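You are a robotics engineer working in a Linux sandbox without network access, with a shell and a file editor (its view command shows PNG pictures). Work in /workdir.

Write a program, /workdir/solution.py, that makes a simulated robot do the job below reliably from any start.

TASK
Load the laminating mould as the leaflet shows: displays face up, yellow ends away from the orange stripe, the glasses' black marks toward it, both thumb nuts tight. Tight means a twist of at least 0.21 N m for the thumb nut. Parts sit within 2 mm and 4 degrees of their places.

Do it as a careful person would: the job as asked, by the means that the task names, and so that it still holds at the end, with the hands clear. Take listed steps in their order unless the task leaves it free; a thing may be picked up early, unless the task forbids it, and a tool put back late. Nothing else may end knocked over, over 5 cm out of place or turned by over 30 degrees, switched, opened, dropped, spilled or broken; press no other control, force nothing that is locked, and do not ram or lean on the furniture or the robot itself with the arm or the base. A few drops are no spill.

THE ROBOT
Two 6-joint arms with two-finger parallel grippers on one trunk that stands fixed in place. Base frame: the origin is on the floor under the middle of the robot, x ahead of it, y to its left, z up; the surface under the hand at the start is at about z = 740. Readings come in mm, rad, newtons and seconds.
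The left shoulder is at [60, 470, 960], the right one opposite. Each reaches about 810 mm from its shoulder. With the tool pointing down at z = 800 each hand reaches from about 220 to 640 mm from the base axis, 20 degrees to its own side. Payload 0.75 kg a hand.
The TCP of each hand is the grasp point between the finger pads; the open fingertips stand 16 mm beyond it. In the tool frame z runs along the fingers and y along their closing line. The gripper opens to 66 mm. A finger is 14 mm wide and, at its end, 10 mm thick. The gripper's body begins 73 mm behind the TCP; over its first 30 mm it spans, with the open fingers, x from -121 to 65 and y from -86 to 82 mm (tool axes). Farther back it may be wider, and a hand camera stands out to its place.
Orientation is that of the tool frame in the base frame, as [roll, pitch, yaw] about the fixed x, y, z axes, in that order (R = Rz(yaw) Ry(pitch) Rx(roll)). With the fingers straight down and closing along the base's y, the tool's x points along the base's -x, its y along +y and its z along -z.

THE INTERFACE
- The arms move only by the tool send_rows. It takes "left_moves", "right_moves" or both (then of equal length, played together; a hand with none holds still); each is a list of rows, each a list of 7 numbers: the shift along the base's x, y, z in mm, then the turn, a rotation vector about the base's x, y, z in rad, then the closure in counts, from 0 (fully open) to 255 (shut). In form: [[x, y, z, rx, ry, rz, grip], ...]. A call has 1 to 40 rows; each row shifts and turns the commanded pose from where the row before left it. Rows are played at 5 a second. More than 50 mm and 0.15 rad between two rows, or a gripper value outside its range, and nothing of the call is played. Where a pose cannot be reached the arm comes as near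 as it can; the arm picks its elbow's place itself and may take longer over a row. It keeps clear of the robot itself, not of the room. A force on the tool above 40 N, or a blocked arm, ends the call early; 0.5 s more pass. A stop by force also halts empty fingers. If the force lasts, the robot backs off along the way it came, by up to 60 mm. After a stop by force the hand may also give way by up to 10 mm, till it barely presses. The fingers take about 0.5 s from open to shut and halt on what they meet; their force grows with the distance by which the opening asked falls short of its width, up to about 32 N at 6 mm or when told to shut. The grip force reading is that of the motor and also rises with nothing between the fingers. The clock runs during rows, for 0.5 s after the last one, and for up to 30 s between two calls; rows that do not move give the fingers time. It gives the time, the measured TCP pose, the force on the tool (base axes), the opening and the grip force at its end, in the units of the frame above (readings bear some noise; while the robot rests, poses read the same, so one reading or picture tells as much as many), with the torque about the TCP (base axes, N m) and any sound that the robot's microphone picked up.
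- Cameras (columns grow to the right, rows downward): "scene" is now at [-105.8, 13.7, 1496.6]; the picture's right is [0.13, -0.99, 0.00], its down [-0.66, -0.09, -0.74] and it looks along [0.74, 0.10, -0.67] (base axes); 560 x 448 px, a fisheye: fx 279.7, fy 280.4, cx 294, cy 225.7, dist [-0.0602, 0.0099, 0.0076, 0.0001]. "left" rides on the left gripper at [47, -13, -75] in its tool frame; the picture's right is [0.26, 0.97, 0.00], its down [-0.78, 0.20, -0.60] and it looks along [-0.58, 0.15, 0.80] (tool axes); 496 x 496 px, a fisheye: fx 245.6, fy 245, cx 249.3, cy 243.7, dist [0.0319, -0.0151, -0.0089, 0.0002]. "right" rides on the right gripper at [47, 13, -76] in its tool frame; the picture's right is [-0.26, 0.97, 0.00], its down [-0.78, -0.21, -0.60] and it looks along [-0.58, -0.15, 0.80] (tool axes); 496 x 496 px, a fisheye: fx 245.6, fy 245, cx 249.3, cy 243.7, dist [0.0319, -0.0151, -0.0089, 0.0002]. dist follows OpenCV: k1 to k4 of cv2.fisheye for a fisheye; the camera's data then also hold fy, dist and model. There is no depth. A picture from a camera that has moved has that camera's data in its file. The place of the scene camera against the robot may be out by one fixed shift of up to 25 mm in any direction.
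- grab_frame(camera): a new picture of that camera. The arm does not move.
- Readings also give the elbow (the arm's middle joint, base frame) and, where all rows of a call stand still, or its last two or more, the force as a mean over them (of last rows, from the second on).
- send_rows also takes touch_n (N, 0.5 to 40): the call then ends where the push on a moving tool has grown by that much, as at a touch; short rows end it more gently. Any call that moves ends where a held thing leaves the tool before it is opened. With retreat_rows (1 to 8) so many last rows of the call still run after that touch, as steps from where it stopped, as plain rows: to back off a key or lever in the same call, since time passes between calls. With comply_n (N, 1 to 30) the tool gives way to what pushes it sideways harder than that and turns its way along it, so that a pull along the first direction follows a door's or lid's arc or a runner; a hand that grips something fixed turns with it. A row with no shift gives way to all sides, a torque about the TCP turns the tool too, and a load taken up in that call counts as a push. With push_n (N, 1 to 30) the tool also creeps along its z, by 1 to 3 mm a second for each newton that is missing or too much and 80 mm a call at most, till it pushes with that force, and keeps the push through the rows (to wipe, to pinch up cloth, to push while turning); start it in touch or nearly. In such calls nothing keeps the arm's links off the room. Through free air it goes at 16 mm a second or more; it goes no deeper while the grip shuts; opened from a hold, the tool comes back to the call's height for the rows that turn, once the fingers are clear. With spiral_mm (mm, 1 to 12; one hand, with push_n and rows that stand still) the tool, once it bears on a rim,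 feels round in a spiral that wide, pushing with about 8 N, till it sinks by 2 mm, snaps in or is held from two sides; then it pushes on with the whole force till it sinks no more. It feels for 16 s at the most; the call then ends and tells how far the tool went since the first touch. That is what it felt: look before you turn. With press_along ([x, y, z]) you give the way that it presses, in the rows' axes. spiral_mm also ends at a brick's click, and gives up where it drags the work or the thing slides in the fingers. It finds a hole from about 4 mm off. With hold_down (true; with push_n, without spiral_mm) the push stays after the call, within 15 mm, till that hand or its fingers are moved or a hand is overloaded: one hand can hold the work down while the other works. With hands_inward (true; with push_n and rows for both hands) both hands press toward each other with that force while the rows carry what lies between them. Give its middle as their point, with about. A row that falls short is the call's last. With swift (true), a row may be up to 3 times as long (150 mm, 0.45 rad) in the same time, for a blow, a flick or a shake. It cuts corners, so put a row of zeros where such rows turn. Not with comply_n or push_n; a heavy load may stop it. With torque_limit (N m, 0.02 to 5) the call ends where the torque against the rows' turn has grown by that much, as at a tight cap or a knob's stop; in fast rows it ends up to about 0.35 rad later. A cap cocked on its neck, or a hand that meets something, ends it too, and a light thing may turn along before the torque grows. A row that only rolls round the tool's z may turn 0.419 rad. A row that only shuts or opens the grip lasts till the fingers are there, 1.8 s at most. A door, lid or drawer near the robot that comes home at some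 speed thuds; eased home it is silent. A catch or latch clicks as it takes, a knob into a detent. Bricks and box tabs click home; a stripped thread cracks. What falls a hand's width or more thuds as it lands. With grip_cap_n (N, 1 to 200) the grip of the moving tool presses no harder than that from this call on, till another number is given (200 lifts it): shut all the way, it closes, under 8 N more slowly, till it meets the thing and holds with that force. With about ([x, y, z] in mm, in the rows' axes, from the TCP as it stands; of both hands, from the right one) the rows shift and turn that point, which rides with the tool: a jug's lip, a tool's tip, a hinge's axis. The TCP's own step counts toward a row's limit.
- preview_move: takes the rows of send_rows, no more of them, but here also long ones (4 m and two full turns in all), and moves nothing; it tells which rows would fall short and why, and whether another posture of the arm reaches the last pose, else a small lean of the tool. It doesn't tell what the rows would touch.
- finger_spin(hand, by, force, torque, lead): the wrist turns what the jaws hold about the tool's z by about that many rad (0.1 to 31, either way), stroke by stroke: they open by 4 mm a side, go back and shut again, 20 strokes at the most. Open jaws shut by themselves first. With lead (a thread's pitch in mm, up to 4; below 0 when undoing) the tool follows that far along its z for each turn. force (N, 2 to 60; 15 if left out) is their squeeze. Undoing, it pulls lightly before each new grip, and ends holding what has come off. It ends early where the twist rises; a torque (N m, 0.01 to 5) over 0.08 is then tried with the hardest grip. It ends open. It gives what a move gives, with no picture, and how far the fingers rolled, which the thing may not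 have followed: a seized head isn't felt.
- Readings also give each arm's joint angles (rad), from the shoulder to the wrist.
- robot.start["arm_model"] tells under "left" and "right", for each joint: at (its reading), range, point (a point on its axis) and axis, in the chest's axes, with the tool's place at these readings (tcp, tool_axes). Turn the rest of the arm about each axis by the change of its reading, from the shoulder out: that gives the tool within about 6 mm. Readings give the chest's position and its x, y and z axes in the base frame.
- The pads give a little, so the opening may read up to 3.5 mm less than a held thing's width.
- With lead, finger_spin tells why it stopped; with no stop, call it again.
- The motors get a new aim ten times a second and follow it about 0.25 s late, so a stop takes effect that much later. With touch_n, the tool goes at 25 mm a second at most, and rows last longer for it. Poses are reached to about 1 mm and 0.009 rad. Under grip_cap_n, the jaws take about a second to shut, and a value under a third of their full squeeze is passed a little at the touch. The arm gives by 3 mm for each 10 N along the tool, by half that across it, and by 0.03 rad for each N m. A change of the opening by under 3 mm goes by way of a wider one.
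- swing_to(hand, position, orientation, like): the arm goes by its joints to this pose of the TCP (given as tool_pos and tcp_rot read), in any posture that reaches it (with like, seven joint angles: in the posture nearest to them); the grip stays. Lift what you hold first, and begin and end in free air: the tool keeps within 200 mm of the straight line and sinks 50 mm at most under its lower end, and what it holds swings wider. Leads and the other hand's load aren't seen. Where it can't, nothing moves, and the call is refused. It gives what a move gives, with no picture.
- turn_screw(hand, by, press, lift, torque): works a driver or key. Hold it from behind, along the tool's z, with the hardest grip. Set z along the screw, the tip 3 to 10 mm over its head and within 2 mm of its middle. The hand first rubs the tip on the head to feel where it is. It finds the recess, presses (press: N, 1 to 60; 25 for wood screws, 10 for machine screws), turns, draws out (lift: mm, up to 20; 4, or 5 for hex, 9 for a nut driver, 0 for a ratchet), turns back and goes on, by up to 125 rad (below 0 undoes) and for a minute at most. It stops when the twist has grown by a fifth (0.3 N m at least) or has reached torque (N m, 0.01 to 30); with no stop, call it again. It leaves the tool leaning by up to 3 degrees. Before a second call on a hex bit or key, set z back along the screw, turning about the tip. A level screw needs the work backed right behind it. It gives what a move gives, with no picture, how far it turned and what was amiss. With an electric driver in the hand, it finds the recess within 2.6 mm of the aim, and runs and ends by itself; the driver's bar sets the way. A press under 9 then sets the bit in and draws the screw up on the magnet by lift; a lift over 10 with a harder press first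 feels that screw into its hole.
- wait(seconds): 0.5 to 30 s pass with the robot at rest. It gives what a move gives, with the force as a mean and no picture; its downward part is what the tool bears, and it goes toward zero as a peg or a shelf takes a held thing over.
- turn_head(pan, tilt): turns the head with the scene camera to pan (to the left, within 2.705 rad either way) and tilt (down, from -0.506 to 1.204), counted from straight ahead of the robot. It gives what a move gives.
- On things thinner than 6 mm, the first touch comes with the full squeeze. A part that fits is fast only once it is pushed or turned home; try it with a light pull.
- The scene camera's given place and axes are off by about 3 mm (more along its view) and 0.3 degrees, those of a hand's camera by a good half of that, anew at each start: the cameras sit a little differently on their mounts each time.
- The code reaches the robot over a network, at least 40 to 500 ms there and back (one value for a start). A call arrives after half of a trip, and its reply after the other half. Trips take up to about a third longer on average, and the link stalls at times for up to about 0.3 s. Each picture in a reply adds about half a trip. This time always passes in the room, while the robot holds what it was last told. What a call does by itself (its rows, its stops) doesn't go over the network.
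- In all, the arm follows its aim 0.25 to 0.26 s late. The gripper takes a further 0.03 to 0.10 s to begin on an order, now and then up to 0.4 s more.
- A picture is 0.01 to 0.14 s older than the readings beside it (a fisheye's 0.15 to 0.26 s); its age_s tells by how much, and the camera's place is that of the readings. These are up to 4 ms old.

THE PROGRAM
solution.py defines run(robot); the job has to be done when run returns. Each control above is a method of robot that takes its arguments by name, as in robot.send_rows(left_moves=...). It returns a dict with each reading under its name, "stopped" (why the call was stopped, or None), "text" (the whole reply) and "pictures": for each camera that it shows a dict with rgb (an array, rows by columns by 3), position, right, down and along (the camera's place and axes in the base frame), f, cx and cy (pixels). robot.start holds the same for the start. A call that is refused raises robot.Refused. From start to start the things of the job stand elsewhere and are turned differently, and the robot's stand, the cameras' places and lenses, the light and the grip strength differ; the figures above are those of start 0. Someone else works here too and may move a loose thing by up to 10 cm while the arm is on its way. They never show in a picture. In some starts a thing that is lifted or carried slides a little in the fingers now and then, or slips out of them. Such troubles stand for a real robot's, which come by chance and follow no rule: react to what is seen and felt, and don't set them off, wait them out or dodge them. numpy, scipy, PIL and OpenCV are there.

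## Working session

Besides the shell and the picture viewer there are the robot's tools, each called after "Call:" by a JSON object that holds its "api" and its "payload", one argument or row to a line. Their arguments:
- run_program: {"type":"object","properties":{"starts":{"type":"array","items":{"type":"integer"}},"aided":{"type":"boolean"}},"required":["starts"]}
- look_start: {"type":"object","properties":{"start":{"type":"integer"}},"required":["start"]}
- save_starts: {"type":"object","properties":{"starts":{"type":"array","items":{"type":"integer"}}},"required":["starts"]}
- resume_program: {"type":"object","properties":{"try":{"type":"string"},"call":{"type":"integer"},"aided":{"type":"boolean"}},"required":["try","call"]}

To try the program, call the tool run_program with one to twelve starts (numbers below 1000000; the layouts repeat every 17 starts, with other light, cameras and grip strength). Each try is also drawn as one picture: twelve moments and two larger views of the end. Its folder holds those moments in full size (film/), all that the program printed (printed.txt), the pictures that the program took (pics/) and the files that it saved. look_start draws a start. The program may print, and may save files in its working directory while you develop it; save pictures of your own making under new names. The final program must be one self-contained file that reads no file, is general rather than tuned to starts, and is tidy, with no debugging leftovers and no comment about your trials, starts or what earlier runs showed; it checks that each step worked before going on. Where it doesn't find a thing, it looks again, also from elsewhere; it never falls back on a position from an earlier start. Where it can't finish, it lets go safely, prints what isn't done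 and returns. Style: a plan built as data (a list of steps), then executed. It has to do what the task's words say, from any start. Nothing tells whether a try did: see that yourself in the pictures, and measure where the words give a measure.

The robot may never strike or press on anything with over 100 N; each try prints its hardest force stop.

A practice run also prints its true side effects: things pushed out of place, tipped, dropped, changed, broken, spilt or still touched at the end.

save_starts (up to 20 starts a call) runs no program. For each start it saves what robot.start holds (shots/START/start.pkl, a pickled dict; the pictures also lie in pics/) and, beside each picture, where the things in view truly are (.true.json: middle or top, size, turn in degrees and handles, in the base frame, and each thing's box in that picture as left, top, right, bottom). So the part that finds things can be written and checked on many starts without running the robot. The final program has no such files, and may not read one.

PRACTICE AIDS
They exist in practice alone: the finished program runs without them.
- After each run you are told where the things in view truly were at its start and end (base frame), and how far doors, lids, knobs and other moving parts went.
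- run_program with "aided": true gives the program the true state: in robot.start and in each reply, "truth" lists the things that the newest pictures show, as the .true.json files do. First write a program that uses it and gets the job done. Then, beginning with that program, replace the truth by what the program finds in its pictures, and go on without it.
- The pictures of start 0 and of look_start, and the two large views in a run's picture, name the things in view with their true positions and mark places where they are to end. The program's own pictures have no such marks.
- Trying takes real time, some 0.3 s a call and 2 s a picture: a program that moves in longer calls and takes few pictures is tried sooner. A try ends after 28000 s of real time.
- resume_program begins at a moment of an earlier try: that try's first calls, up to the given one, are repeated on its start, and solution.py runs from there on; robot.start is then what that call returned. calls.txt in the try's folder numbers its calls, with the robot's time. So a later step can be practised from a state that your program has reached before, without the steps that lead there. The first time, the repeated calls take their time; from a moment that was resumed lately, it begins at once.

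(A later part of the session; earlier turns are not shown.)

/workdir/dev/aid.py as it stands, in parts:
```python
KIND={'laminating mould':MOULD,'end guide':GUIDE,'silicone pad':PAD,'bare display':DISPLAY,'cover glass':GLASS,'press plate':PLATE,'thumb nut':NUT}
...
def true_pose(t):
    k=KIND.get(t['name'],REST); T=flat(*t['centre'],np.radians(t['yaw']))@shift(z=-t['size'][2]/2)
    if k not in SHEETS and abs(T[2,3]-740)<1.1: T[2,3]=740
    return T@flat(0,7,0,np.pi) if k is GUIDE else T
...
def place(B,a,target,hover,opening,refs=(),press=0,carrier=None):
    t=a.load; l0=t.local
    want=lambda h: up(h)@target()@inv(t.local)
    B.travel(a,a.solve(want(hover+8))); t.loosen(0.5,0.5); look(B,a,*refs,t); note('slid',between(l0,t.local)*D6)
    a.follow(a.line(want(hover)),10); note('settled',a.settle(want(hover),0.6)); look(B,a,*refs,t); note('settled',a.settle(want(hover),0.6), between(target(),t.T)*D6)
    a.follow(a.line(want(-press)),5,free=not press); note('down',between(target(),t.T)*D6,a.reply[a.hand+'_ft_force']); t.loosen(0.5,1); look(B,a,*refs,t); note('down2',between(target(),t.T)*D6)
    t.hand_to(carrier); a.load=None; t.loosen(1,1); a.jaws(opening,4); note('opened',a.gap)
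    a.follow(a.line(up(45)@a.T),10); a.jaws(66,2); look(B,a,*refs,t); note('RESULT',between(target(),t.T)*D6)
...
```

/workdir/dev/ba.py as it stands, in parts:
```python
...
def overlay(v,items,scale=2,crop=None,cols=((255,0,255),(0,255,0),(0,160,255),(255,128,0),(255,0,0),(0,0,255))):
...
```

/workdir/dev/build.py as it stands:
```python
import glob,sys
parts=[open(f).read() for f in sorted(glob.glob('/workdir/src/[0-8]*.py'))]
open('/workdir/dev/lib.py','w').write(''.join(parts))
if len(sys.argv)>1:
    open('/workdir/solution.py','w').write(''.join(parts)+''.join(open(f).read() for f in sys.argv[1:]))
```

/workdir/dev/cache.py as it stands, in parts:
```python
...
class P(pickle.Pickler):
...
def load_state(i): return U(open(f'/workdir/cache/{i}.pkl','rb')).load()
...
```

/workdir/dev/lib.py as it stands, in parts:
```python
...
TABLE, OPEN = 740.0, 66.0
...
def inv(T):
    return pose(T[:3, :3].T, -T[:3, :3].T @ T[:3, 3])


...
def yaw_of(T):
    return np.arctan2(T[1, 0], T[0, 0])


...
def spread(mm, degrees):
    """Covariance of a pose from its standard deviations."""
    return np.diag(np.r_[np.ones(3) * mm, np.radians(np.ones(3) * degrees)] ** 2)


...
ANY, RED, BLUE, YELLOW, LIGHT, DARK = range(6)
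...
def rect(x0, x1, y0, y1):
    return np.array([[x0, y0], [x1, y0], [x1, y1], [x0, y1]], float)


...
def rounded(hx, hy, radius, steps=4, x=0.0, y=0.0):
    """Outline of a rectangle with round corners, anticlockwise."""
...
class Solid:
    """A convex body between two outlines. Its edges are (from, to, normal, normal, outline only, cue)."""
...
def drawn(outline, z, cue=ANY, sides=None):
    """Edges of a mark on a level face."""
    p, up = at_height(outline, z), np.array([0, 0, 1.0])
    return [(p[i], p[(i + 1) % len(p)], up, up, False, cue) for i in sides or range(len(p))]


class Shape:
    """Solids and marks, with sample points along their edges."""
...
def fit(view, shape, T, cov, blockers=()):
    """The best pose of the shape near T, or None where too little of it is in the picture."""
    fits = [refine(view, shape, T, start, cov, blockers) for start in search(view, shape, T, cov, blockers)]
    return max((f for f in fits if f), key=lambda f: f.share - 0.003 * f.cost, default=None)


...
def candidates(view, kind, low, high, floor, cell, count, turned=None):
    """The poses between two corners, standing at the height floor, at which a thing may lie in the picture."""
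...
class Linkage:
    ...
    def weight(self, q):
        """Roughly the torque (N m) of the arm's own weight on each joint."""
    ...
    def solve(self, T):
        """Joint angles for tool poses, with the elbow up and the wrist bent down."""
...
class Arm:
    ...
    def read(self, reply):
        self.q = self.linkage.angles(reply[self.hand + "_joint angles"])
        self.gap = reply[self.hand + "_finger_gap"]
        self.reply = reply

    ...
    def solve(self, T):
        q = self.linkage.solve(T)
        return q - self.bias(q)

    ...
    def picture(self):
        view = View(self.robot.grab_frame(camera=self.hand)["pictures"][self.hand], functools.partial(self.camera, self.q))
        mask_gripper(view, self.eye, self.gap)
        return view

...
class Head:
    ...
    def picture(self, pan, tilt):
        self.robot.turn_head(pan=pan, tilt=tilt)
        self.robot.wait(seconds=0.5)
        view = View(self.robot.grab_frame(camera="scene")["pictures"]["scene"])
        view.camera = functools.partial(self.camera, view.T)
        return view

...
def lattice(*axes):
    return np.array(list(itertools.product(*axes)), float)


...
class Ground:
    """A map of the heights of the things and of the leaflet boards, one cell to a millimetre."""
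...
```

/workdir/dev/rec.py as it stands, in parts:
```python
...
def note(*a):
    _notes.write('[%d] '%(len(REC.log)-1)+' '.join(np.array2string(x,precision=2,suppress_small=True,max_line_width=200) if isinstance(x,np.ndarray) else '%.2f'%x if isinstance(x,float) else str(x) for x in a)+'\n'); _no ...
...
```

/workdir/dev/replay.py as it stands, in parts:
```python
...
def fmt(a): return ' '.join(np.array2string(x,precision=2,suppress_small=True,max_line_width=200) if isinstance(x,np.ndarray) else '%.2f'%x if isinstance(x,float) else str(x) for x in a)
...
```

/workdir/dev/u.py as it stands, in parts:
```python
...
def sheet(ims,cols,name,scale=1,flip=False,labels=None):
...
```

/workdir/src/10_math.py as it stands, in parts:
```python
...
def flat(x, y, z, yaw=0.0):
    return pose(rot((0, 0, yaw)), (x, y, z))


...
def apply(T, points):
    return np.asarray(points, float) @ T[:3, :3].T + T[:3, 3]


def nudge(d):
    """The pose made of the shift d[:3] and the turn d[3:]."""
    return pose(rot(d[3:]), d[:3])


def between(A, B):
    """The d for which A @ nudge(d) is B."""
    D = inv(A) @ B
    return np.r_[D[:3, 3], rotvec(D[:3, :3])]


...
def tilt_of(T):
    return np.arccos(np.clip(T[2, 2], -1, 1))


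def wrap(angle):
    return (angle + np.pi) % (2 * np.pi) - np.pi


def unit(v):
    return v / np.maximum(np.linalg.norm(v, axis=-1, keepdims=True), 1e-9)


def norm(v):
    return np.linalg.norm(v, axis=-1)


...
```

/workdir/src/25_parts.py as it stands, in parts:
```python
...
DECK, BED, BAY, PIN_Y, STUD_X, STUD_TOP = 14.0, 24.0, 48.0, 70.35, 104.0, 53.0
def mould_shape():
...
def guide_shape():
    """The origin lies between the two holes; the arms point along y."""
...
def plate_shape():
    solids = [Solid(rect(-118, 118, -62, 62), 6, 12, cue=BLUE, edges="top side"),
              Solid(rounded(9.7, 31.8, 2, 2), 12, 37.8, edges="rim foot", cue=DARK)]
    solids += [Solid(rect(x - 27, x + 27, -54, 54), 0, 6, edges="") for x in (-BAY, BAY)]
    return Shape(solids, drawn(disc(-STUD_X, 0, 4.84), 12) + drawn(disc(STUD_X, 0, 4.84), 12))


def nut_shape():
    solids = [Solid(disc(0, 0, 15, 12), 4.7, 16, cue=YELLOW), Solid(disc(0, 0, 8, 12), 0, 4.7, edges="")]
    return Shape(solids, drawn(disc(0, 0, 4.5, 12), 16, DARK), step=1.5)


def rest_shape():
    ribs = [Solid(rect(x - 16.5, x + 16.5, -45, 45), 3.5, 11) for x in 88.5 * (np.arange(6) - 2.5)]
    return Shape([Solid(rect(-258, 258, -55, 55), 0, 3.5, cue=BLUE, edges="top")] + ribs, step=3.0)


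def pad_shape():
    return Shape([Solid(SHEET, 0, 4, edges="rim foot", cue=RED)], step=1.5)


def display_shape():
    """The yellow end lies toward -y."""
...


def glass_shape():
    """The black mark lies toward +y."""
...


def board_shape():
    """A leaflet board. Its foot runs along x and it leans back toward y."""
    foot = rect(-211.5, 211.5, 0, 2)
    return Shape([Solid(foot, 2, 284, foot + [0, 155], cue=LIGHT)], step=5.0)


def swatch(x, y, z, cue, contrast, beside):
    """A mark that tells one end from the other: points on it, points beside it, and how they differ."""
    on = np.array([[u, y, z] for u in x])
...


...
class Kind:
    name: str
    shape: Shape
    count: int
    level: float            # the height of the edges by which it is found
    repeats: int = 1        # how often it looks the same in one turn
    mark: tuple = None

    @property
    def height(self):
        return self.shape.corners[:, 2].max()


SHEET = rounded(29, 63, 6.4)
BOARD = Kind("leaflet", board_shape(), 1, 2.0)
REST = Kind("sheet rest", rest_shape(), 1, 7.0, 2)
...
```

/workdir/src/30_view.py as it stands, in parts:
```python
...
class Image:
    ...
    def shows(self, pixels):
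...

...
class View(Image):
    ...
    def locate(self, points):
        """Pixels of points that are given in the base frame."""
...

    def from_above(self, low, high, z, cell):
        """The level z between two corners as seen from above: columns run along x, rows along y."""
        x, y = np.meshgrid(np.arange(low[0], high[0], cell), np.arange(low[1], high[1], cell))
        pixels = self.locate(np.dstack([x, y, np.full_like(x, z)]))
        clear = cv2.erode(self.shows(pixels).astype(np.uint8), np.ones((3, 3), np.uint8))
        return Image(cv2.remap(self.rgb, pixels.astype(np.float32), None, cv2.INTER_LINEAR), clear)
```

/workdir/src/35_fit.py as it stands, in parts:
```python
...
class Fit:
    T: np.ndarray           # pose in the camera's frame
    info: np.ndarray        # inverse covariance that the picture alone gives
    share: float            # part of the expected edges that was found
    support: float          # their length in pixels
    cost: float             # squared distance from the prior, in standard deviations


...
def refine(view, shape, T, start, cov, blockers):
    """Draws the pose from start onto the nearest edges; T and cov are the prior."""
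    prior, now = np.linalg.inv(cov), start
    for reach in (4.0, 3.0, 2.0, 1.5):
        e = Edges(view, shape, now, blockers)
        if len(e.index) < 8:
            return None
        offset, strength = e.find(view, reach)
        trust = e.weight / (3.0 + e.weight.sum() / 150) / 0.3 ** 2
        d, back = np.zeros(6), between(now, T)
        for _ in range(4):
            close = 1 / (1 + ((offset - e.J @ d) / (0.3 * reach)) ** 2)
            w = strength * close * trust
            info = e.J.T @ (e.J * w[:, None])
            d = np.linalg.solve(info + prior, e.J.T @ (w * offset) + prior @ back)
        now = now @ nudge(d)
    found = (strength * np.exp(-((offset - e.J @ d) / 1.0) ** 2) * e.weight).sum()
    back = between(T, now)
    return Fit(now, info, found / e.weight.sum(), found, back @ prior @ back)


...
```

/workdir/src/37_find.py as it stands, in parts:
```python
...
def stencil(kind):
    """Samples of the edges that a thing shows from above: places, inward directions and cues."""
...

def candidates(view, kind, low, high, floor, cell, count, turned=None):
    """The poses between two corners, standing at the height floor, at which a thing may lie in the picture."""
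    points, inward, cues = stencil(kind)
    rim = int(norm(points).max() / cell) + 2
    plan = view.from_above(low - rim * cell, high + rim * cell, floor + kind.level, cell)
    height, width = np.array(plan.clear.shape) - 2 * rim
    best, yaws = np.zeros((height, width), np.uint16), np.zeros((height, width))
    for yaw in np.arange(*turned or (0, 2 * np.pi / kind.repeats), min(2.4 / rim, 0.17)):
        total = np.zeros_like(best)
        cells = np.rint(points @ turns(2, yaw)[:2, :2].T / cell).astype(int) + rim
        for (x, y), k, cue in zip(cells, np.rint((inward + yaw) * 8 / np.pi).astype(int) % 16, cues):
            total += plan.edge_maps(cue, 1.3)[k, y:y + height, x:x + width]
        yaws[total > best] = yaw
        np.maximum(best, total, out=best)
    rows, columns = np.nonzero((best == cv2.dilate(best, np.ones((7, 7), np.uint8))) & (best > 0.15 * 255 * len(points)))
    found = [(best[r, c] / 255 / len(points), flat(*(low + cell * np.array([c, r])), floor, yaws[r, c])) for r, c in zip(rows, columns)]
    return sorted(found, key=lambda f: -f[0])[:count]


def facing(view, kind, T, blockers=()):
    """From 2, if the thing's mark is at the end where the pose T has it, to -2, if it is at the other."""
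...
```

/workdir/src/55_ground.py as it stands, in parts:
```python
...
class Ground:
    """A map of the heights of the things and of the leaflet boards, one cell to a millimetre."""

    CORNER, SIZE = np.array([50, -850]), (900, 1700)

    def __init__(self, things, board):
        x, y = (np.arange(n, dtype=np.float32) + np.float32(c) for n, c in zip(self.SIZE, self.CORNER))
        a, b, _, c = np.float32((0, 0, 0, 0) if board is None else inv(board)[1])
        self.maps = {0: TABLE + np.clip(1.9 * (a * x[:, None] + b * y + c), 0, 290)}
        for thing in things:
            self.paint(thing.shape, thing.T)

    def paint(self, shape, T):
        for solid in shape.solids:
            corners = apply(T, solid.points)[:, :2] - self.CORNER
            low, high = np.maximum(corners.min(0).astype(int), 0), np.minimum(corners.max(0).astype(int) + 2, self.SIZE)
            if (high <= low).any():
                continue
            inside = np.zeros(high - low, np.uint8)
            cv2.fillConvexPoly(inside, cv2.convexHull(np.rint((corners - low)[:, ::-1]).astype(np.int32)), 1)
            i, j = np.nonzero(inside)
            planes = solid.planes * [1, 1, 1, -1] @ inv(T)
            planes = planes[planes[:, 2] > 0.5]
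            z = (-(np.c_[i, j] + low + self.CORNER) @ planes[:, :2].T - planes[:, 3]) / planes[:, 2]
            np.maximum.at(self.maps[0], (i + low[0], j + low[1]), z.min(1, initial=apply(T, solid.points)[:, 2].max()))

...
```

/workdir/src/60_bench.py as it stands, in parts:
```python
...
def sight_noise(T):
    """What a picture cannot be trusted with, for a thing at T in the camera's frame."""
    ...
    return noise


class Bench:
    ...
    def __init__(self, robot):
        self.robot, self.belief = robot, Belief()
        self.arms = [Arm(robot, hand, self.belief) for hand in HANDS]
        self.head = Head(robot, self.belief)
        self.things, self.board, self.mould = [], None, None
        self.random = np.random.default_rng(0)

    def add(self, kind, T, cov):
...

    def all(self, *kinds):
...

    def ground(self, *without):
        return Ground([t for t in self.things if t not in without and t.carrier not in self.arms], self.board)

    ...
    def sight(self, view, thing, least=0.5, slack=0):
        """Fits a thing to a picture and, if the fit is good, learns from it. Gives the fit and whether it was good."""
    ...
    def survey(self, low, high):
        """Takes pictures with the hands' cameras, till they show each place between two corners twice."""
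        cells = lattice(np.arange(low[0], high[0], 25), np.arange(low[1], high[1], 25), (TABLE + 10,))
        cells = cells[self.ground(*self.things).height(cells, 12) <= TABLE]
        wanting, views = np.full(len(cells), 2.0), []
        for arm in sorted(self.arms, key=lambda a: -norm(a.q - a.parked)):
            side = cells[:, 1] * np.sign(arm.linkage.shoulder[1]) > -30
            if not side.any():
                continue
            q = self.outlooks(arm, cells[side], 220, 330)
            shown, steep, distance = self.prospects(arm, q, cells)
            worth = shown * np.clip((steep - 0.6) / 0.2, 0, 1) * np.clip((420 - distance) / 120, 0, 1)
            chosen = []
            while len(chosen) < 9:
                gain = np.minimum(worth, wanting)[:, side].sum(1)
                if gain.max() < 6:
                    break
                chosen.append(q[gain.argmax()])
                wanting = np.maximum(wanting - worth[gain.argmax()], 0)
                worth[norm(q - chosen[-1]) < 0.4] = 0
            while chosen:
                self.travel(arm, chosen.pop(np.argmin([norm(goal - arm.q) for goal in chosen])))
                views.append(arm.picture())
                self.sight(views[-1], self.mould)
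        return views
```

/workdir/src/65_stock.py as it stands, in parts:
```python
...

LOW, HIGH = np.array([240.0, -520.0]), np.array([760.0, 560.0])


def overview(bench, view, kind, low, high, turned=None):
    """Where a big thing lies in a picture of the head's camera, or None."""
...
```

View /workdir/pics/a.png

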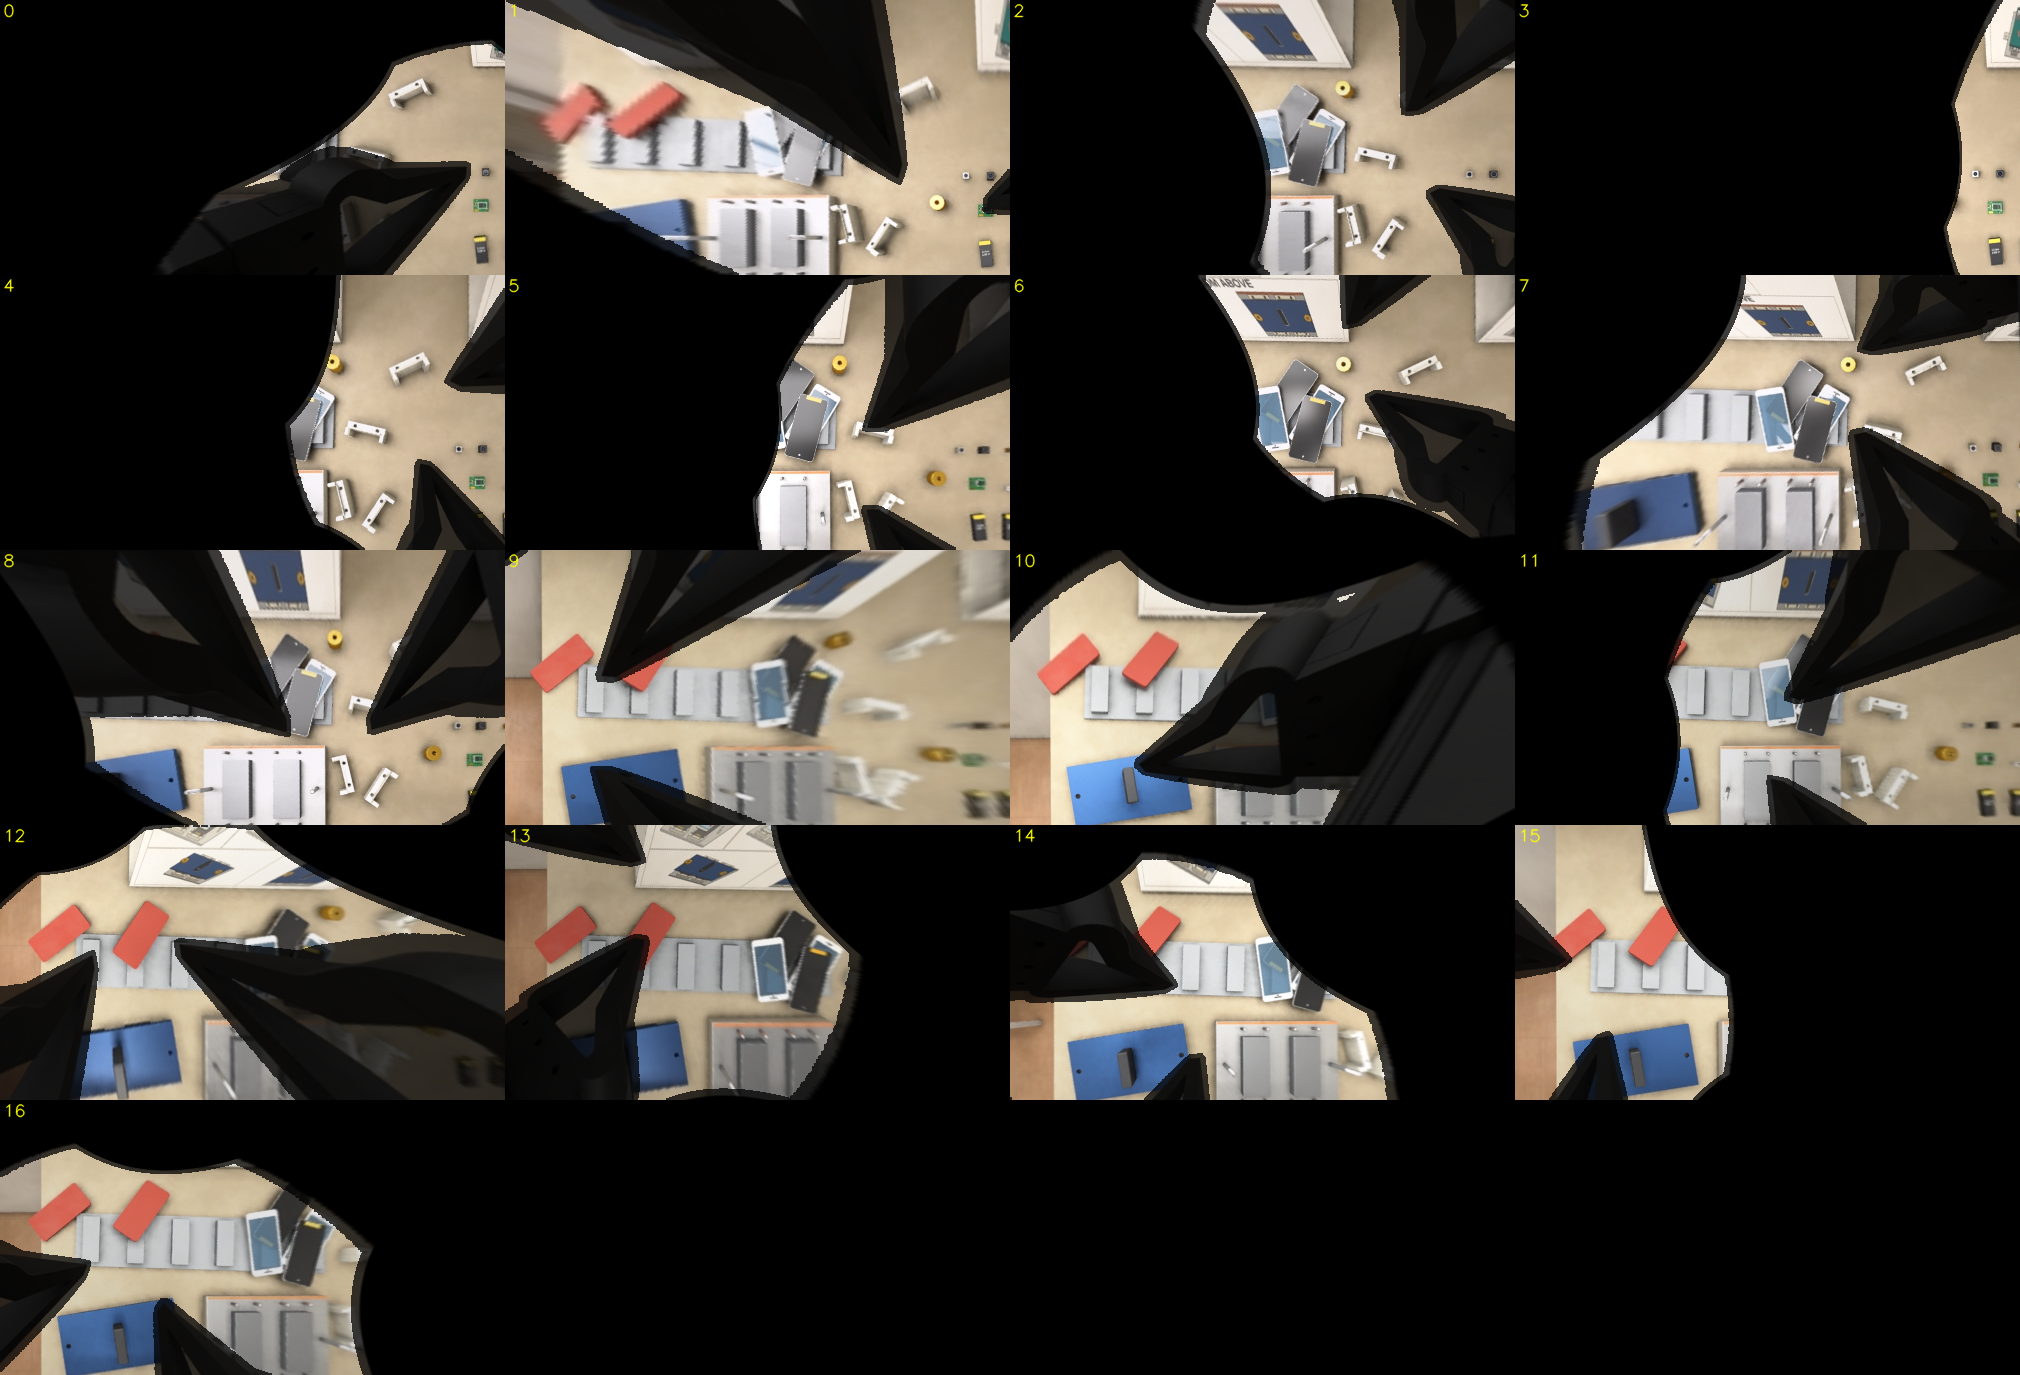

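```bash
cd /workdir
python - <<'E'
import re
p='/workdir/src/55_ground.py'; s=open(p).read()
s=s.replace('''    def __init__(self, things, board):
        x, y = (np.arange(n, dtype=np.float32) + np.float32(c) for n, c in zip(self.SIZE, self.CORNER))
        a, b, _, c = np.float32((0, 0, 0, 0) if board is None else inv(board)[1])
        self.maps = {0: TABLE + np.clip(1.9 * (a * x[:, None] + b * y + c), 0, 290)}
''','''    def __init__(self, things):
        self.maps = {0: np.full(self.SIZE, TABLE, np.float32)}
''').replace("planes[:, 2] > 0.5]","planes[:, 2] > 0.3]").replace("A map of the heights of the things and of the leaflet boards, one","A map of the things' heights, one")
open(p,'w').write(s)
p='/workdir/src/25_parts.py'; s=open(p).read()
s=s.replace('board_shape(), 1, 2.0)','board_shape(), 2, 2.0)')
open(p,'w').write(s)
E
cat > dev/t22.py <<'E'
from cache import *; from u import sheet; from ba import overlay
ims=[]
for i in range(17):
    if i==14: continue
    B,v,cv,V,tr=load_state(i); t0=time.process_time()
    camera=v.camera()[0]; out=[]; it=[]
    for sc,T in candidates(v,BOARD,np.array([600.,-900]),np.array([900.,600]),TABLE,3.5,12,(-1.72,-1.42)):
        f=fit(v,BOARD.shape,inv(camera)@T,spread([25,6,1],[.2,.2,3]))
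        if f and f.share>0.35: W=camera@f.T; out.append('%.2f:%d,%d,%.0f(%.2f)'%(sc,*W[:2,3],np.degrees(yaw_of(W)),f.share)); it.append((BOARD.shape,f.T))
    print(i,*out,[(x['centre'],x['yaw'],x['size']) for x in tr if 'leaflet' in x['name']])
    if i in (0,9): ims.append(overlay(v,it,2)[200:520,400:1100])
sheet(ims,2,'a')
E
python dev/build.py; cd dev; python t22.py
```

```text
0 0.89:719,-703,-90(0.58) 0.81:733,-96,-93(0.43) [([826.0, -97.0, 873.0], -92.0, [420.0, 193.0, 265.0])]
1 0.92:730,176,-90(0.41) 0.90:729,-501,-90(0.54) [([819.0, 175.0, 873.0], -90.0, [420.0, 193.0, 265.0])]
2 0.85:698,-593,-89(0.64) 0.84:725,77,-89(0.41) [([819.0, 75.0, 873.0], -90.0, [420.0, 193.0, 265.0])]
3 0.88:730,-504,-90(0.55) 0.86:733,169,-90(0.42) 0.26:635,174,-90(0.40) [([820.0, 169.0, 873.0], -90.0, [420.0, 193.0, 265.0])]
4 0.80:737,-595,-90(0.54) 0.78:737,110,-90(0.40) [([820.0, 100.0, 873.0], -90.0, [420.0, 193.0, 265.0])]
5 0.90:728,-18,-90(0.42) 0.87:722,-705,-90(0.58) [([820.0, -16.0, 873.0], -90.0, [420.0, 193.0, 265.0])]
6 0.88:724,-654,-90(0.57) 0.75:737,61,-88(0.38) 0.75:737,61,-89(0.38) [([827.0, 65.0, 873.0], -88.0, [420.0, 193.0, 265.0])]
7 0.93:733,88,-90(0.42) 0.90:728,-606,-90(0.56) [([821.0, 91.0, 873.0], -90.0, [420.0, 193.0, 265.0])]
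8 0.84:732,-696,-89(0.56) 0.78:738,-17,-89(0.40) [([829.0, -23.0, 873.0], -90.0, [420.0, 193.0, 265.0])]
9 0.83:674,-598,-90(0.56) 0.83:677,90,-91(0.40) [([775.0, 82.0, 873.0], -91.0, [420.0, 193.0, 265.0])]
10 0.85:722,34,-94(0.41) 0.79:722,34,-94(0.41) 0.79:731,-600,-90(0.55) 0.69:722,34,-94(0.41) [([810.0, 24.0, 873.0], -95.0, [420.0, 193.0, 265.0])]
11 0.90:730,75,-90(0.39) 0.85:730,-604,-90(0.54) 0.34:729,75,-90(0.39) 0.34:729,75,-90(0.39) 0.27:627,57,-92(0.38) 0.26:627,57,-92(0.38) 0.26:627,57,-92(0.38) [([819.0, 75.0, 873.0], -90.0, [420.0, 193.0, 265.0])]
12 0.86:732,-606,-91(0.54) 0.80:733,111,-87(0.39) 0.78:734,111,-87(0.39) 0.66:733,111,-87(0.39) 0.64:734,111,-87(0.39) [([823.0, 117.0, 873.0], -87.0, [420.0, 193.0, 265.0])]
13 0.89:681,65,-90(0.41) 0.83:674,-554,-90(0.56) [([772.0, 67.0, 873.0], -90.0, [420.0, 193.0, 265.0])]
15 0.85:732,-600,-90(0.55) 0.81:731,55,-87(0.39) 0.80:731,55,-87(0.39) [([818.0, 58.0, 873.0], -87.0, [420.0, 193.0, 265.0])]
16 0.79:737,-593,-89(0.55) 0.76:741,65,-89(0.38) [([830.0, 58.0, 873.0], -89.0, [420.0, 193.0, 265.0])]
```

View /workdir/pics/a.png

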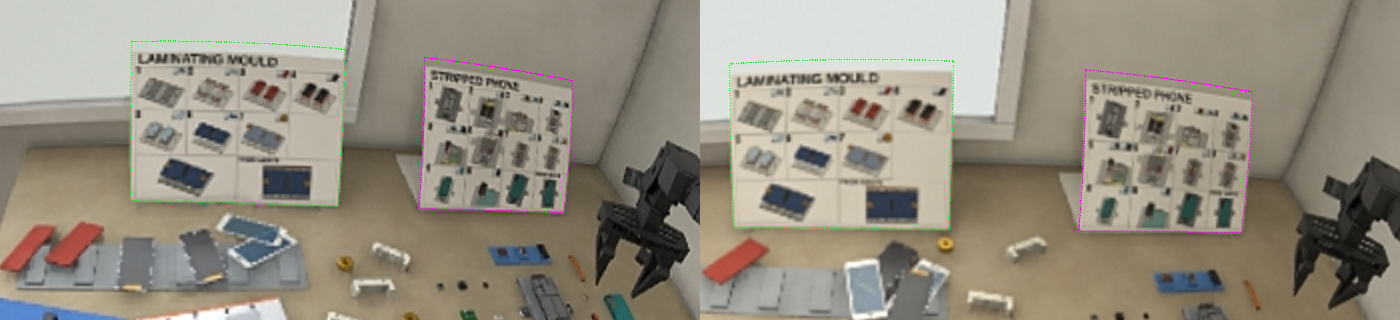

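```bash
cd /workdir && python - <<'E'
p='/workdir/src/25_parts.py'; s=open(p).read()
s=s.replace('''    foot = rect(-211.5, 211.5, 0, 2)
    return Shape([Solid(foot, 2, 284, foot + [0, 155], cue=LIGHT)], step=5.0)''','''    foot = rect(-211, 211, 0, 2)
    return Shape([Solid(foot, 2, 265, foot + [0, 147], edges="top side")], drawn(foot, 2, LIGHT, [0]), step=5.0)''')
open(p,'w').write(s)
p='/workdir/src/30_view.py'; s=open(p).read()
s=s.replace('''    def from_above(self''','''    def worth(self, points):
        """How well the picture shows each point: 0 if not at all or at a slant, more the nearer it is."""
        sights = points - self.camera()[0][:3, 3]
        return self.shows(self.locate(points)) * np.clip((-unit(sights)[:, 2] - 0.5) / 0.3, 0, 1) * 250 / norm(sights)

    def from_above(self''')
open(p,'w').write(s)
p='/workdir/src/37_find.py'; s=open(p).read()
s=s.replace('''def candidates(view, kind, low, high, floor, cell, count, turned=None):
    """The poses between two corners, standing at the height floor, at which a thing may lie in the picture."""
    points, inward, cues = stencil(kind)
    rim =''','''def candidates(view, kind, low, high):
    """The poses between two corners at which a thing may lie in the picture, each with a score."""
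    points, inward, cues = stencil(kind)
    floor, cell = TABLE + 8 * (kind in SHEETS), max(2.0, (view.T[2, 3] - TABLE) / 210)
    cells = lattice(np.arange(low[0], high[0] + 19, 20), np.arange(low[1], high[1] + 19, 20), (floor,))
    cells = cells[view.worth(cells) > 0.5 * min(1, 125 / (view.T[2, 3] - TABLE)) * (cell < 3)]
    if len(cells) < 2:
        return []
    low, high = cells.min(0)[:2] - 10, cells.max(0)[:2] + 10
    rim =''')
s=s.replace("np.arange(*turned or (0, 2 * np.pi / kind.repeats), min(2.4 / rim, 0.17))","np.arange(*kind.turned, min(2.4 / rim, 0.17))")
s=s.replace("return sorted(found, key=lambda f: -f[0])[:count]","return sorted(found, key=lambda f: -f[0])[:kind.count + 3]")
open(p,'w').write(s)
p='/workdir/src/25_parts.py'; s=open(p).read()
s=s[:s.index("    repeats: int")]+'''    turned: tuple           # the range of turns in which it has to be sought
    mark: tuple = None      # what tells one end from the other

    @property
    def height(self):
        return self.shape.corners[:, 2].max()


SHEET, EITHER_WAY = rounded(29, 63, 6.4), (0, np.pi)
BOARD = Kind("leaflet", board_shape(), 2, 2.0, (-1.9, -1.25))
REST = Kind("sheet rest", rest_shape(), 1, 7.0, EITHER_WAY)
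MOULD = Kind("mould", mould_shape(), 1, DECK, (0, 2 * np.pi), swatch(range(-110, 111, 20), 81.6, DECK, RED, 20, (0, -12, 0)))
GUIDE = Kind("end guide", guide_shape(), 4, 18.6, (0, 2 * np.pi))
PAD = Kind("pad", pad_shape(), 2, 4.0, EITHER_WAY)
DISPLAY = Kind("display", display_shape(), 2, 2.0, EITHER_WAY, swatch(range(-12, 13, 4), -58.6, 2, YELLOW, 60, (0, 9, 0)))
GLASS = Kind("glass", glass_shape(), 2, 1.0, EITHER_WAY, swatch(range(-4, 5, 2), 56.8, 1, DARK, 50, (14, 0, 0)))
PLATE = Kind("press plate", plate_shape(), 1, 12.0, EITHER_WAY)
NUT = Kind("thumb nut", nut_shape(), 2, 16.0, (0, np.pi / 6))
SHEETS = (PAD, DISPLAY, GLASS)
HALF_TURN = flat(0, 0, 0, np.pi)
'''
open(p,'w').write(s)
p='/workdir/src/60_bench.py'; s=open(p).read()
s=s.replace("self.things, self.board, self.mould = [], None, None","self.things, self.mould = [], None").replace("not in self.arms], self.board)","not in self.arms])")
s=s.replace("cells = cells[self.ground(*self.things).height(cells, 12) <= TABLE]","cells = cells[Ground(self.all(BOARD)).height(cells, 12) <= TABLE]")
open(p,'w').write(s)
E
cat > src/62_guess.py <<'E'

# ---------------------------------------------------------------- telling from several pictures what lies where

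def lying(kind, mm, degrees):
    """Covariance of a thing that lies at an uncertain place: sheets may lie on others, the rest stands on the table."""
    z, tilt = (6, 5) if kind in SHEETS else (0.2, 0.1)
    return spread([mm, mm, z], [tilt, tilt, degrees])


def askew(kind, A, B):
    """How far (mm) the outline of a thing moves between two poses, whichever way round it lies."""
    d = between(A, B)
    period = kind.turned[1] - kind.turned[0] if kind is not BOARD else 2 * np.pi
    turn = (yaw_of(B) - yaw_of(A) + period / 2) % period - period / 2
    return norm(d[:2]) + abs(turn) * min(kind.shape.radius, 70)


class Guess:
    """A place where a thing may lie, and how well the pictures bear that out."""

    def __init__(self, kind, T, views):
        self.kind, self.T, self.score = kind, T, 0.0
        points = apply(T, kind.shape.points[::len(kind.shape.points) // 40])
        worth = np.array([view.worth(points).mean() for view in views])
        self.views = [views[i] for i in np.argsort(-worth)[:4] if worth[i] > 0.3 * worth.max()]

    def weigh(self, bench):
        kind, cov = self.kind, lying(self.kind, 5, 5)
        found = expected = ends = 0.0
        for view in self.views:
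            T = inv(view.camera()[0]) @ self.T
            noise = sight_noise(T) + spread(0.7, 0.2)
            blockers = bench.blockers(view, T, kind.shape, through=SHEETS if kind in SHEETS else (kind,))
            f = fit(view, kind.shape, T, cov + noise, blockers)
            if f is None:
                continue
            found, expected = found + f.support, expected + f.length
            if f.share > 0.4 and f.support > 40:
                self.T = self.T @ nudge(cov @ np.linalg.solve(cov + noise, between(T, f.T)))
                cov = cov - cov @ np.linalg.solve(np.eye(6) + f.info @ (cov + noise), f.info) @ cov
                ends += facing(view, kind, f.T, blockers) if kind.mark else 0
            elif found < 0.3 * expected > 60:
                break
        if ends < 0:
            self.T = self.T @ HALF_TURN
        self.score = found / (expected + 4 * kind.shape.radius)


def guesses(views, kind, low, high):
    """The likeliest places for things of a kind."""
    places = []
    for score, T in sorted((c for view in views for c in candidates(view, kind, low, high)), key=lambda c: -c[0]):
        same = next((place for place in places if askew(kind, place[1], T) < 12), None)
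        if same:
            same[0] += 0.3 * score ** 2
        else:
            places.append([score, T])
    places.sort(key=lambda place: -place[0])
    return [Guess(kind, T, views) for _, T in places[:2 * kind.count + 3]]


def discover(bench, views, kinds, low=LOW, high=HIGH):
    """Adds the things of these kinds that the pictures show and that are not yet known, the clearest first."""
    def wanted(kind):
        return len(bench.all(kind)) < kind.count

    open_guesses = [guess for kind in kinds if wanted(kind) for guess in guesses(views, kind, low, high)]
    for guess in open_guesses:
        guess.weigh(bench)
    added = []
    while open_guesses:
        best = max(open_guesses, key=lambda guess: guess.score)
        note('best', best.kind.name, best.score, best.T[:3, 3], [round(g.score, 2) for g in open_guesses if g.kind is best.kind])
        if best.score < 0.4:
            break
        added.append(bench.add(best.kind, best.T, lying(best.kind, 5, 3)))
        for view in best.views:
            bench.sight(view, added[-1], 0.4)
        open_guesses = [guess for guess in open_guesses if guess is not best and wanted(guess.kind)]
        for guess in open_guesses:
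            if norm(guess.T[:2, 3] - best.T[:2, 3]) < guess.kind.shape.radius + best.kind.shape.radius:
                guess.weigh(bench)
    return added
E
python - <<'E'
p='/workdir/src/35_fit.py'; s=open(p).read()
s=s.replace('''    share: float            # part of the expected edges that was found
    support: float          # their length in pixels
    cost: float             # squared distance from the prior, in standard deviations
''','''    length: float           # of the edges that should be seen, in pixels
    support: float          # of those that were found
    cost: float             # squared distance from the prior, in standard deviations

    @property
    def share(self):
        return self.support / self.length
''').replace("Fit(now, info, found / e.weight.sum(), found,","Fit(now, info, e.weight.sum(), found,")
open(p,'w').write(s)
p='/workdir/src/65_stock.py'; s=open(p).read()
s=s.replace("LOW, HIGH = np.array([240.0, -520.0]), np.array([760.0, 560.0])\n\n\n","")
open(p,'w').write(s)
p='/workdir/src/10_math.py'; s=open(p).read()
s=s.replace('HANDS =','LOW, HIGH = np.array([240.0, -520.0]), np.array([760.0, 560.0])     # corners of the table\'s working part\nHANDS =')
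open(p,'w').write(s)
E
cat > dev/t23.py <<'E'
from cache import *; from u import sheet; from ba import overlay
exec(open('aid.py').read().split('def P(')[0]); KIND['sheet rest']=REST
verbose='v' in sys.argv
for i in [int(a) for a in sys.argv[1:] if a.isdigit()]:
    B,v,cv,V,tr=load_state(i); t0=time.process_time(); log=[]
    lib.note=lambda *a:(log.append(a[1:3]),verbose and print(fmt(a))) if a[0]=='best' else None
    discover(B,[v],[BOARD],np.array([600.,-900]),np.array([900.,600]))
    discover(B,[v],[REST,PLATE]); 
    for t in B.all(BOARD,REST,PLATE):
        for w in V:
            if w.worth(apply(t.T,t.shape.points[::20])).mean()>0.2: B.sight(w,t,0.4)
    t1=time.process_time()
    discover(B,cv+V,[GUIDE,NUT,*SHEETS])
    G=true_pose([x for x in tr if 'laminating' in x['name']][0])@inv(B.mould.T)
    out=[]; worst=0
    for x in tr:
        k=KIND.get(x['name'])
        if k is None or k is MOULD: continue
        W=true_pose(x); c=B.all(k)
        t=min(c,key=lambda t:askew(k,G@t.T,W)) if c else None
        if t is None or askew(k,G@t.T,W)>8: out.append('MISS %s %s %s'%(k.name,x['centre'],t and round(askew(k,G@t.T,W)))); continue
        T=G@t.T; worst=max(worst,askew(k,T,W))
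        if k in (DISPLAY,GLASS) and abs(wrap(yaw_of(T)-yaw_of(W)))>1: out.append('FLIP '+k.name)
        if k in SHEETS:
            dz=apply(T,t.shape.centre)[2]-x['centre'][2]; dt=np.degrees(tilt_of(T))-x['tilt']
            if abs(dz)>1.3 or abs(dt)>1.5: out.append('%s dz %.1f dt %.1f'%(k.name,dz,dt))
    print(i,'boards',len(B.all(BOARD)),'worst %.1f'%worst,'t %.0f %.0f'%(t1-t0,time.process_time()-t1),'low',['%s %.2f'%l for l in log if l[1]<0.55],out,flush=True)
E
python dev/build.py; cd dev; export OMP_NUM_THREADS=1 OPENBLAS_NUM_THREADS=1; python t23.py 9 v
```

```text
best leaflet 0.24 [ 675.41 -600.61  739.99] [np.float64(0.24), np.float64(0.23), np.float64(0.1), np.float64(0.07), np.float64(0.06)]
best press plate 0.30 [322.48 319.32 739.99] [np.float64(0.3), np.float64(0.15), np.float64(0.05), np.float64(0.18)]
best glass 0.77 [511.14  34.47 753.96] [np.float64(0.77), np.float64(0.77), np.float64(0.39), np.float64(0.77), np.float64(0.34), np.float64(0.77), np.float64(0.03)]
best pad 0.77 [577.59 443.64 738.4 ] [np.float64(0.76), np.float64(0.77), np.float64(0.13), np.float64(0.77), np.float64(0.76), np.float64(0.04), np.float64(0.76)]
best pad 0.76 [579.22 274.4  745.28] [np.float64(0.76), np.float64(0.0), np.float64(0.13), np.float64(0.76), np.float64(0.04), np.float64(0.76)]
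best display 0.71 [492.17 -43.93 750.93] [np.float64(0.0), np.float64(0.71), np.float64(0.16), np.float64(0.0), np.float64(0.08), np.float64(0.29), np.float64(0.1)]
best thumb nut 0.70 [ 619.83 -109.06  739.9 ] [np.float64(0.7), np.float64(0.59), np.float64(0.23), np.float64(0.1), np.float64(0.14), np.float64(0.11), np.float64(0.18)]
best glass 0.68 [514.39 -56.59 751.66] [np.float64(0.0), np.float64(0.68), np.float64(0.0), np.float64(0.27), np.float64(0.0), np.float64(0.03)]
best end guide 0.66 [ 351.69 -133.75  739.95] [np.float64(0.37), np.float64(0.41), np.float64(0.33), np.float64(0.66), np.float64(0.6), np.float64(0.24), np.float64(0.4), np.float64(0.35), np.float64(0.62), np.float64(0.31), np.float64(0.62)]
best end guide 0.62 [ 488.94 -177.09  739.9 ] [np.float64(0.37), np.float64(0.41), np.float64(0.33), np.float64(0.6), np.float64(0.24), np.float64(0.4), np.float64(0.35), np.float64(0.62), np.float64(0.31), np.float64(0.62)]
best end guide 0.62 [ 615.53 -257.2   739.84] [np.float64(0.37), np.float64(0.41), np.float64(0.33), np.float64(0.6), np.float64(0.24), np.float64(0.4), np.float64(0.35), np.float64(0.62), np.float64(0.31)]
best end guide 0.60 [ 331.17 -195.23  739.92] [np.float64(0.37), np.float64(0.41), np.float64(0.33), np.float64(0.6), np.float64(0.24), np.float64(0.4), np.float64(0.35), np.float64(0.31)]
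best thumb nut 0.59 [ 392.09 -305.11  739.78] [np.float64(0.59), np.float64(0.23), np.float64(0.13), np.float64(0.14), np.float64(0.11), np.float64(0.19)]
best display 0.27 [518.25  31.73 742.9 ] [np.float64(0.0), np.float64(0.16), np.float64(0.0), np.float64(0.08), np.float64(0.27), np.float64(0.1)]
9 boards 0 worst 1.4 t 1 33 low ['leaflet 0.24', 'press plate 0.30', 'display 0.27'] ['pad dz -2.6 dt 1.4', 'pad dz -2.9 dt -0.3', 'MISS display [571.0, -7.0, 752.0] 105', 'MISS press plate [331.0, 316.0, 759.0] None', 'MISS sheet rest [522.0, 148.0, 745.0] None']
```

```bash
cd /workdir && python - <<'E'
p='/workdir/src/62_guess.py'; s=open(p).read()
a=s.index("def guesses("); b=s.index("def discover(")
s=s[:a]+'''def guesses(bench, views, kind, low, high):
    """The likeliest places for things of a kind, weighed."""
    places, found = [], []
    for score, T in sorted((c for view in views for c in candidates(view, kind, low, high)), key=lambda c: -c[0]):
        same = next((place for place in places if askew(kind, place[1], T) < 10), None)
        if same:
            same[0] += 0.3 * score ** 2
        else:
            places.append([score, T])
    for _, T in sorted(places, key=lambda place: -place[0]):
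        if len(found) < 2 * kind.count + 4 and all(askew(kind, guess.T, T) > (22 if guess.score > 0.5 else 10) for guess in found):
            found.append(Guess(kind, T, views))
            found[-1].weigh(bench)
    return found


'''+s[b:]
s=s.replace('''for guess in guesses(views, kind, low, high)]
    for guess in open_guesses:
        guess.weigh(bench)
''','''for guess in guesses(bench, views, kind, low, high)]
''').replace("found / (expected + 4 * kind.shape.radius)","found / (expected + 70)").replace("[round(g.score, 2) for g in open_guesses if g.kind is best.kind]","np.array([g.score for g in open_guesses if g.kind is best.kind])")
open(p,'w').write(s)
E
python dev/build.py; cd dev; export OMP_NUM_THREADS=1 OPENBLAS_NUM_THREADS=1; python -m cProfile -o prof t23.py 9 v; python -c "
import pstats; pstats.Stats('prof').sort_stats('tottime').print_stats(12)" | tail -16 | cut -c1-130
```

```text
best leaflet 0.67 [ 675.41 -600.61  739.99] [0.67 0.62 0.3  0.19 0.18]
best leaflet 0.62 [676.27  88.56 739.98] [0.62 0.29 0.14 0.18]
best press plate 0.72 [323.45 322.23 740.01] [0.72 0.35 0.47 0.33]
best sheet rest 0.44 [517.94 156.12 740.04] [0.44 0.32 0.41 0.35]
best pad 0.89 [578.97 274.38 746.73] [0.89 0.89 0.15 0.08 0.16 0.08 0.2  0.46]
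best pad 0.89 [577.18 443.38 740.37] [0.89 0.15 0.08 0.16 0.08 0.2  0.46]
best glass 0.88 [510.24  33.95 754.46] [0.88 0.43 0.88 0.   0.88 0.44 0.39 0.  ]
best display 0.81 [492.02 -44.   751.62] [0.   0.   0.81 0.27 0.11 0.24 0.11 0.26]
best glass 0.84 [513.94 -56.92 752.32] [0.   0.84 0.   0.   0.2  0.2  0.  ]
best thumb nut 0.71 [ 619.31 -109.39  739.89] [0.71 0.58 0.14 0.21 0.12 0.18 0.29 0.09]
best end guide 0.68 [ 351.03 -134.21  740.02] [0.68 0.45 0.38 0.64 0.62 0.26 0.44 0.41 0.4  0.65 0.42 0.39]
best end guide 0.65 [ 488.21 -177.22  739.91] [0.45 0.38 0.64 0.62 0.26 0.44 0.41 0.4  0.65 0.42 0.39]
best end guide 0.64 [ 614.88 -257.34  739.87] [0.45 0.38 0.64 0.62 0.26 0.44 0.41 0.4  0.42 0.39]
best end guide 0.62 [ 330.6  -195.34  739.94] [0.45 0.38 0.62 0.26 0.44 0.41 0.4  0.42 0.39]
best thumb nut 0.58 [ 391.23 -305.5   739.79] [0.58 0.14 0.21 0.12 0.18 0.29 0.12]
best display 0.27 [346. -22. 748.] [0.   0.   0.27 0.11 0.25 0.11 0.26]
9 boards 2 worst 4.7 t 2 40 low ['sheet rest 0.44', 'display 0.27'] ['pad dz -1.5 dt 1.3', 'pad dz -2.1 dt -0.3', 'MISS display [571.0, -7.0, 752.0] 105']

   ncalls  tottime  percall  cumtime  percall filename:lineno(function)
    16120   11.256    0.001   11.256    0.001 {GaussianBlur}
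      138    4.274    0.031    8.112    0.059 /workdir/dev/lib.py:595(candidates)
     1094    4.118    0.004   19.659    0.018 /workdir/dev/lib.py:345(edge_maps)
     2141    1.951    0.001   19.943    0.009 /workdir/dev/lib.py:524(score)
     8699    1.544    0.000    2.802    0.000 /workdir/dev/lib.py:189(hides)
      522    1.433    0.003    3.079    0.006 /workdir/dev/lib.py:329(ridges)
    17443    1.191    0.000    1.191    0.000 {method 'reduceat' of 'numpy.ufunc' objects}
     6429    0.960    0.000    0.960    0.000 {remap}
    15832    0.648    0.000    0.648    0.000 {convertScaleAbs}
   183077    0.642    0.000    0.642    0.000 {method 'reduce' of 'numpy.ufunc' objects}
   197363    0.618    0.000    0.618    0.000 {built-in method numpy.array}
    12324    0.581    0.000    0.746    0.000 /workdir/dev/lib.py:378(project)
```

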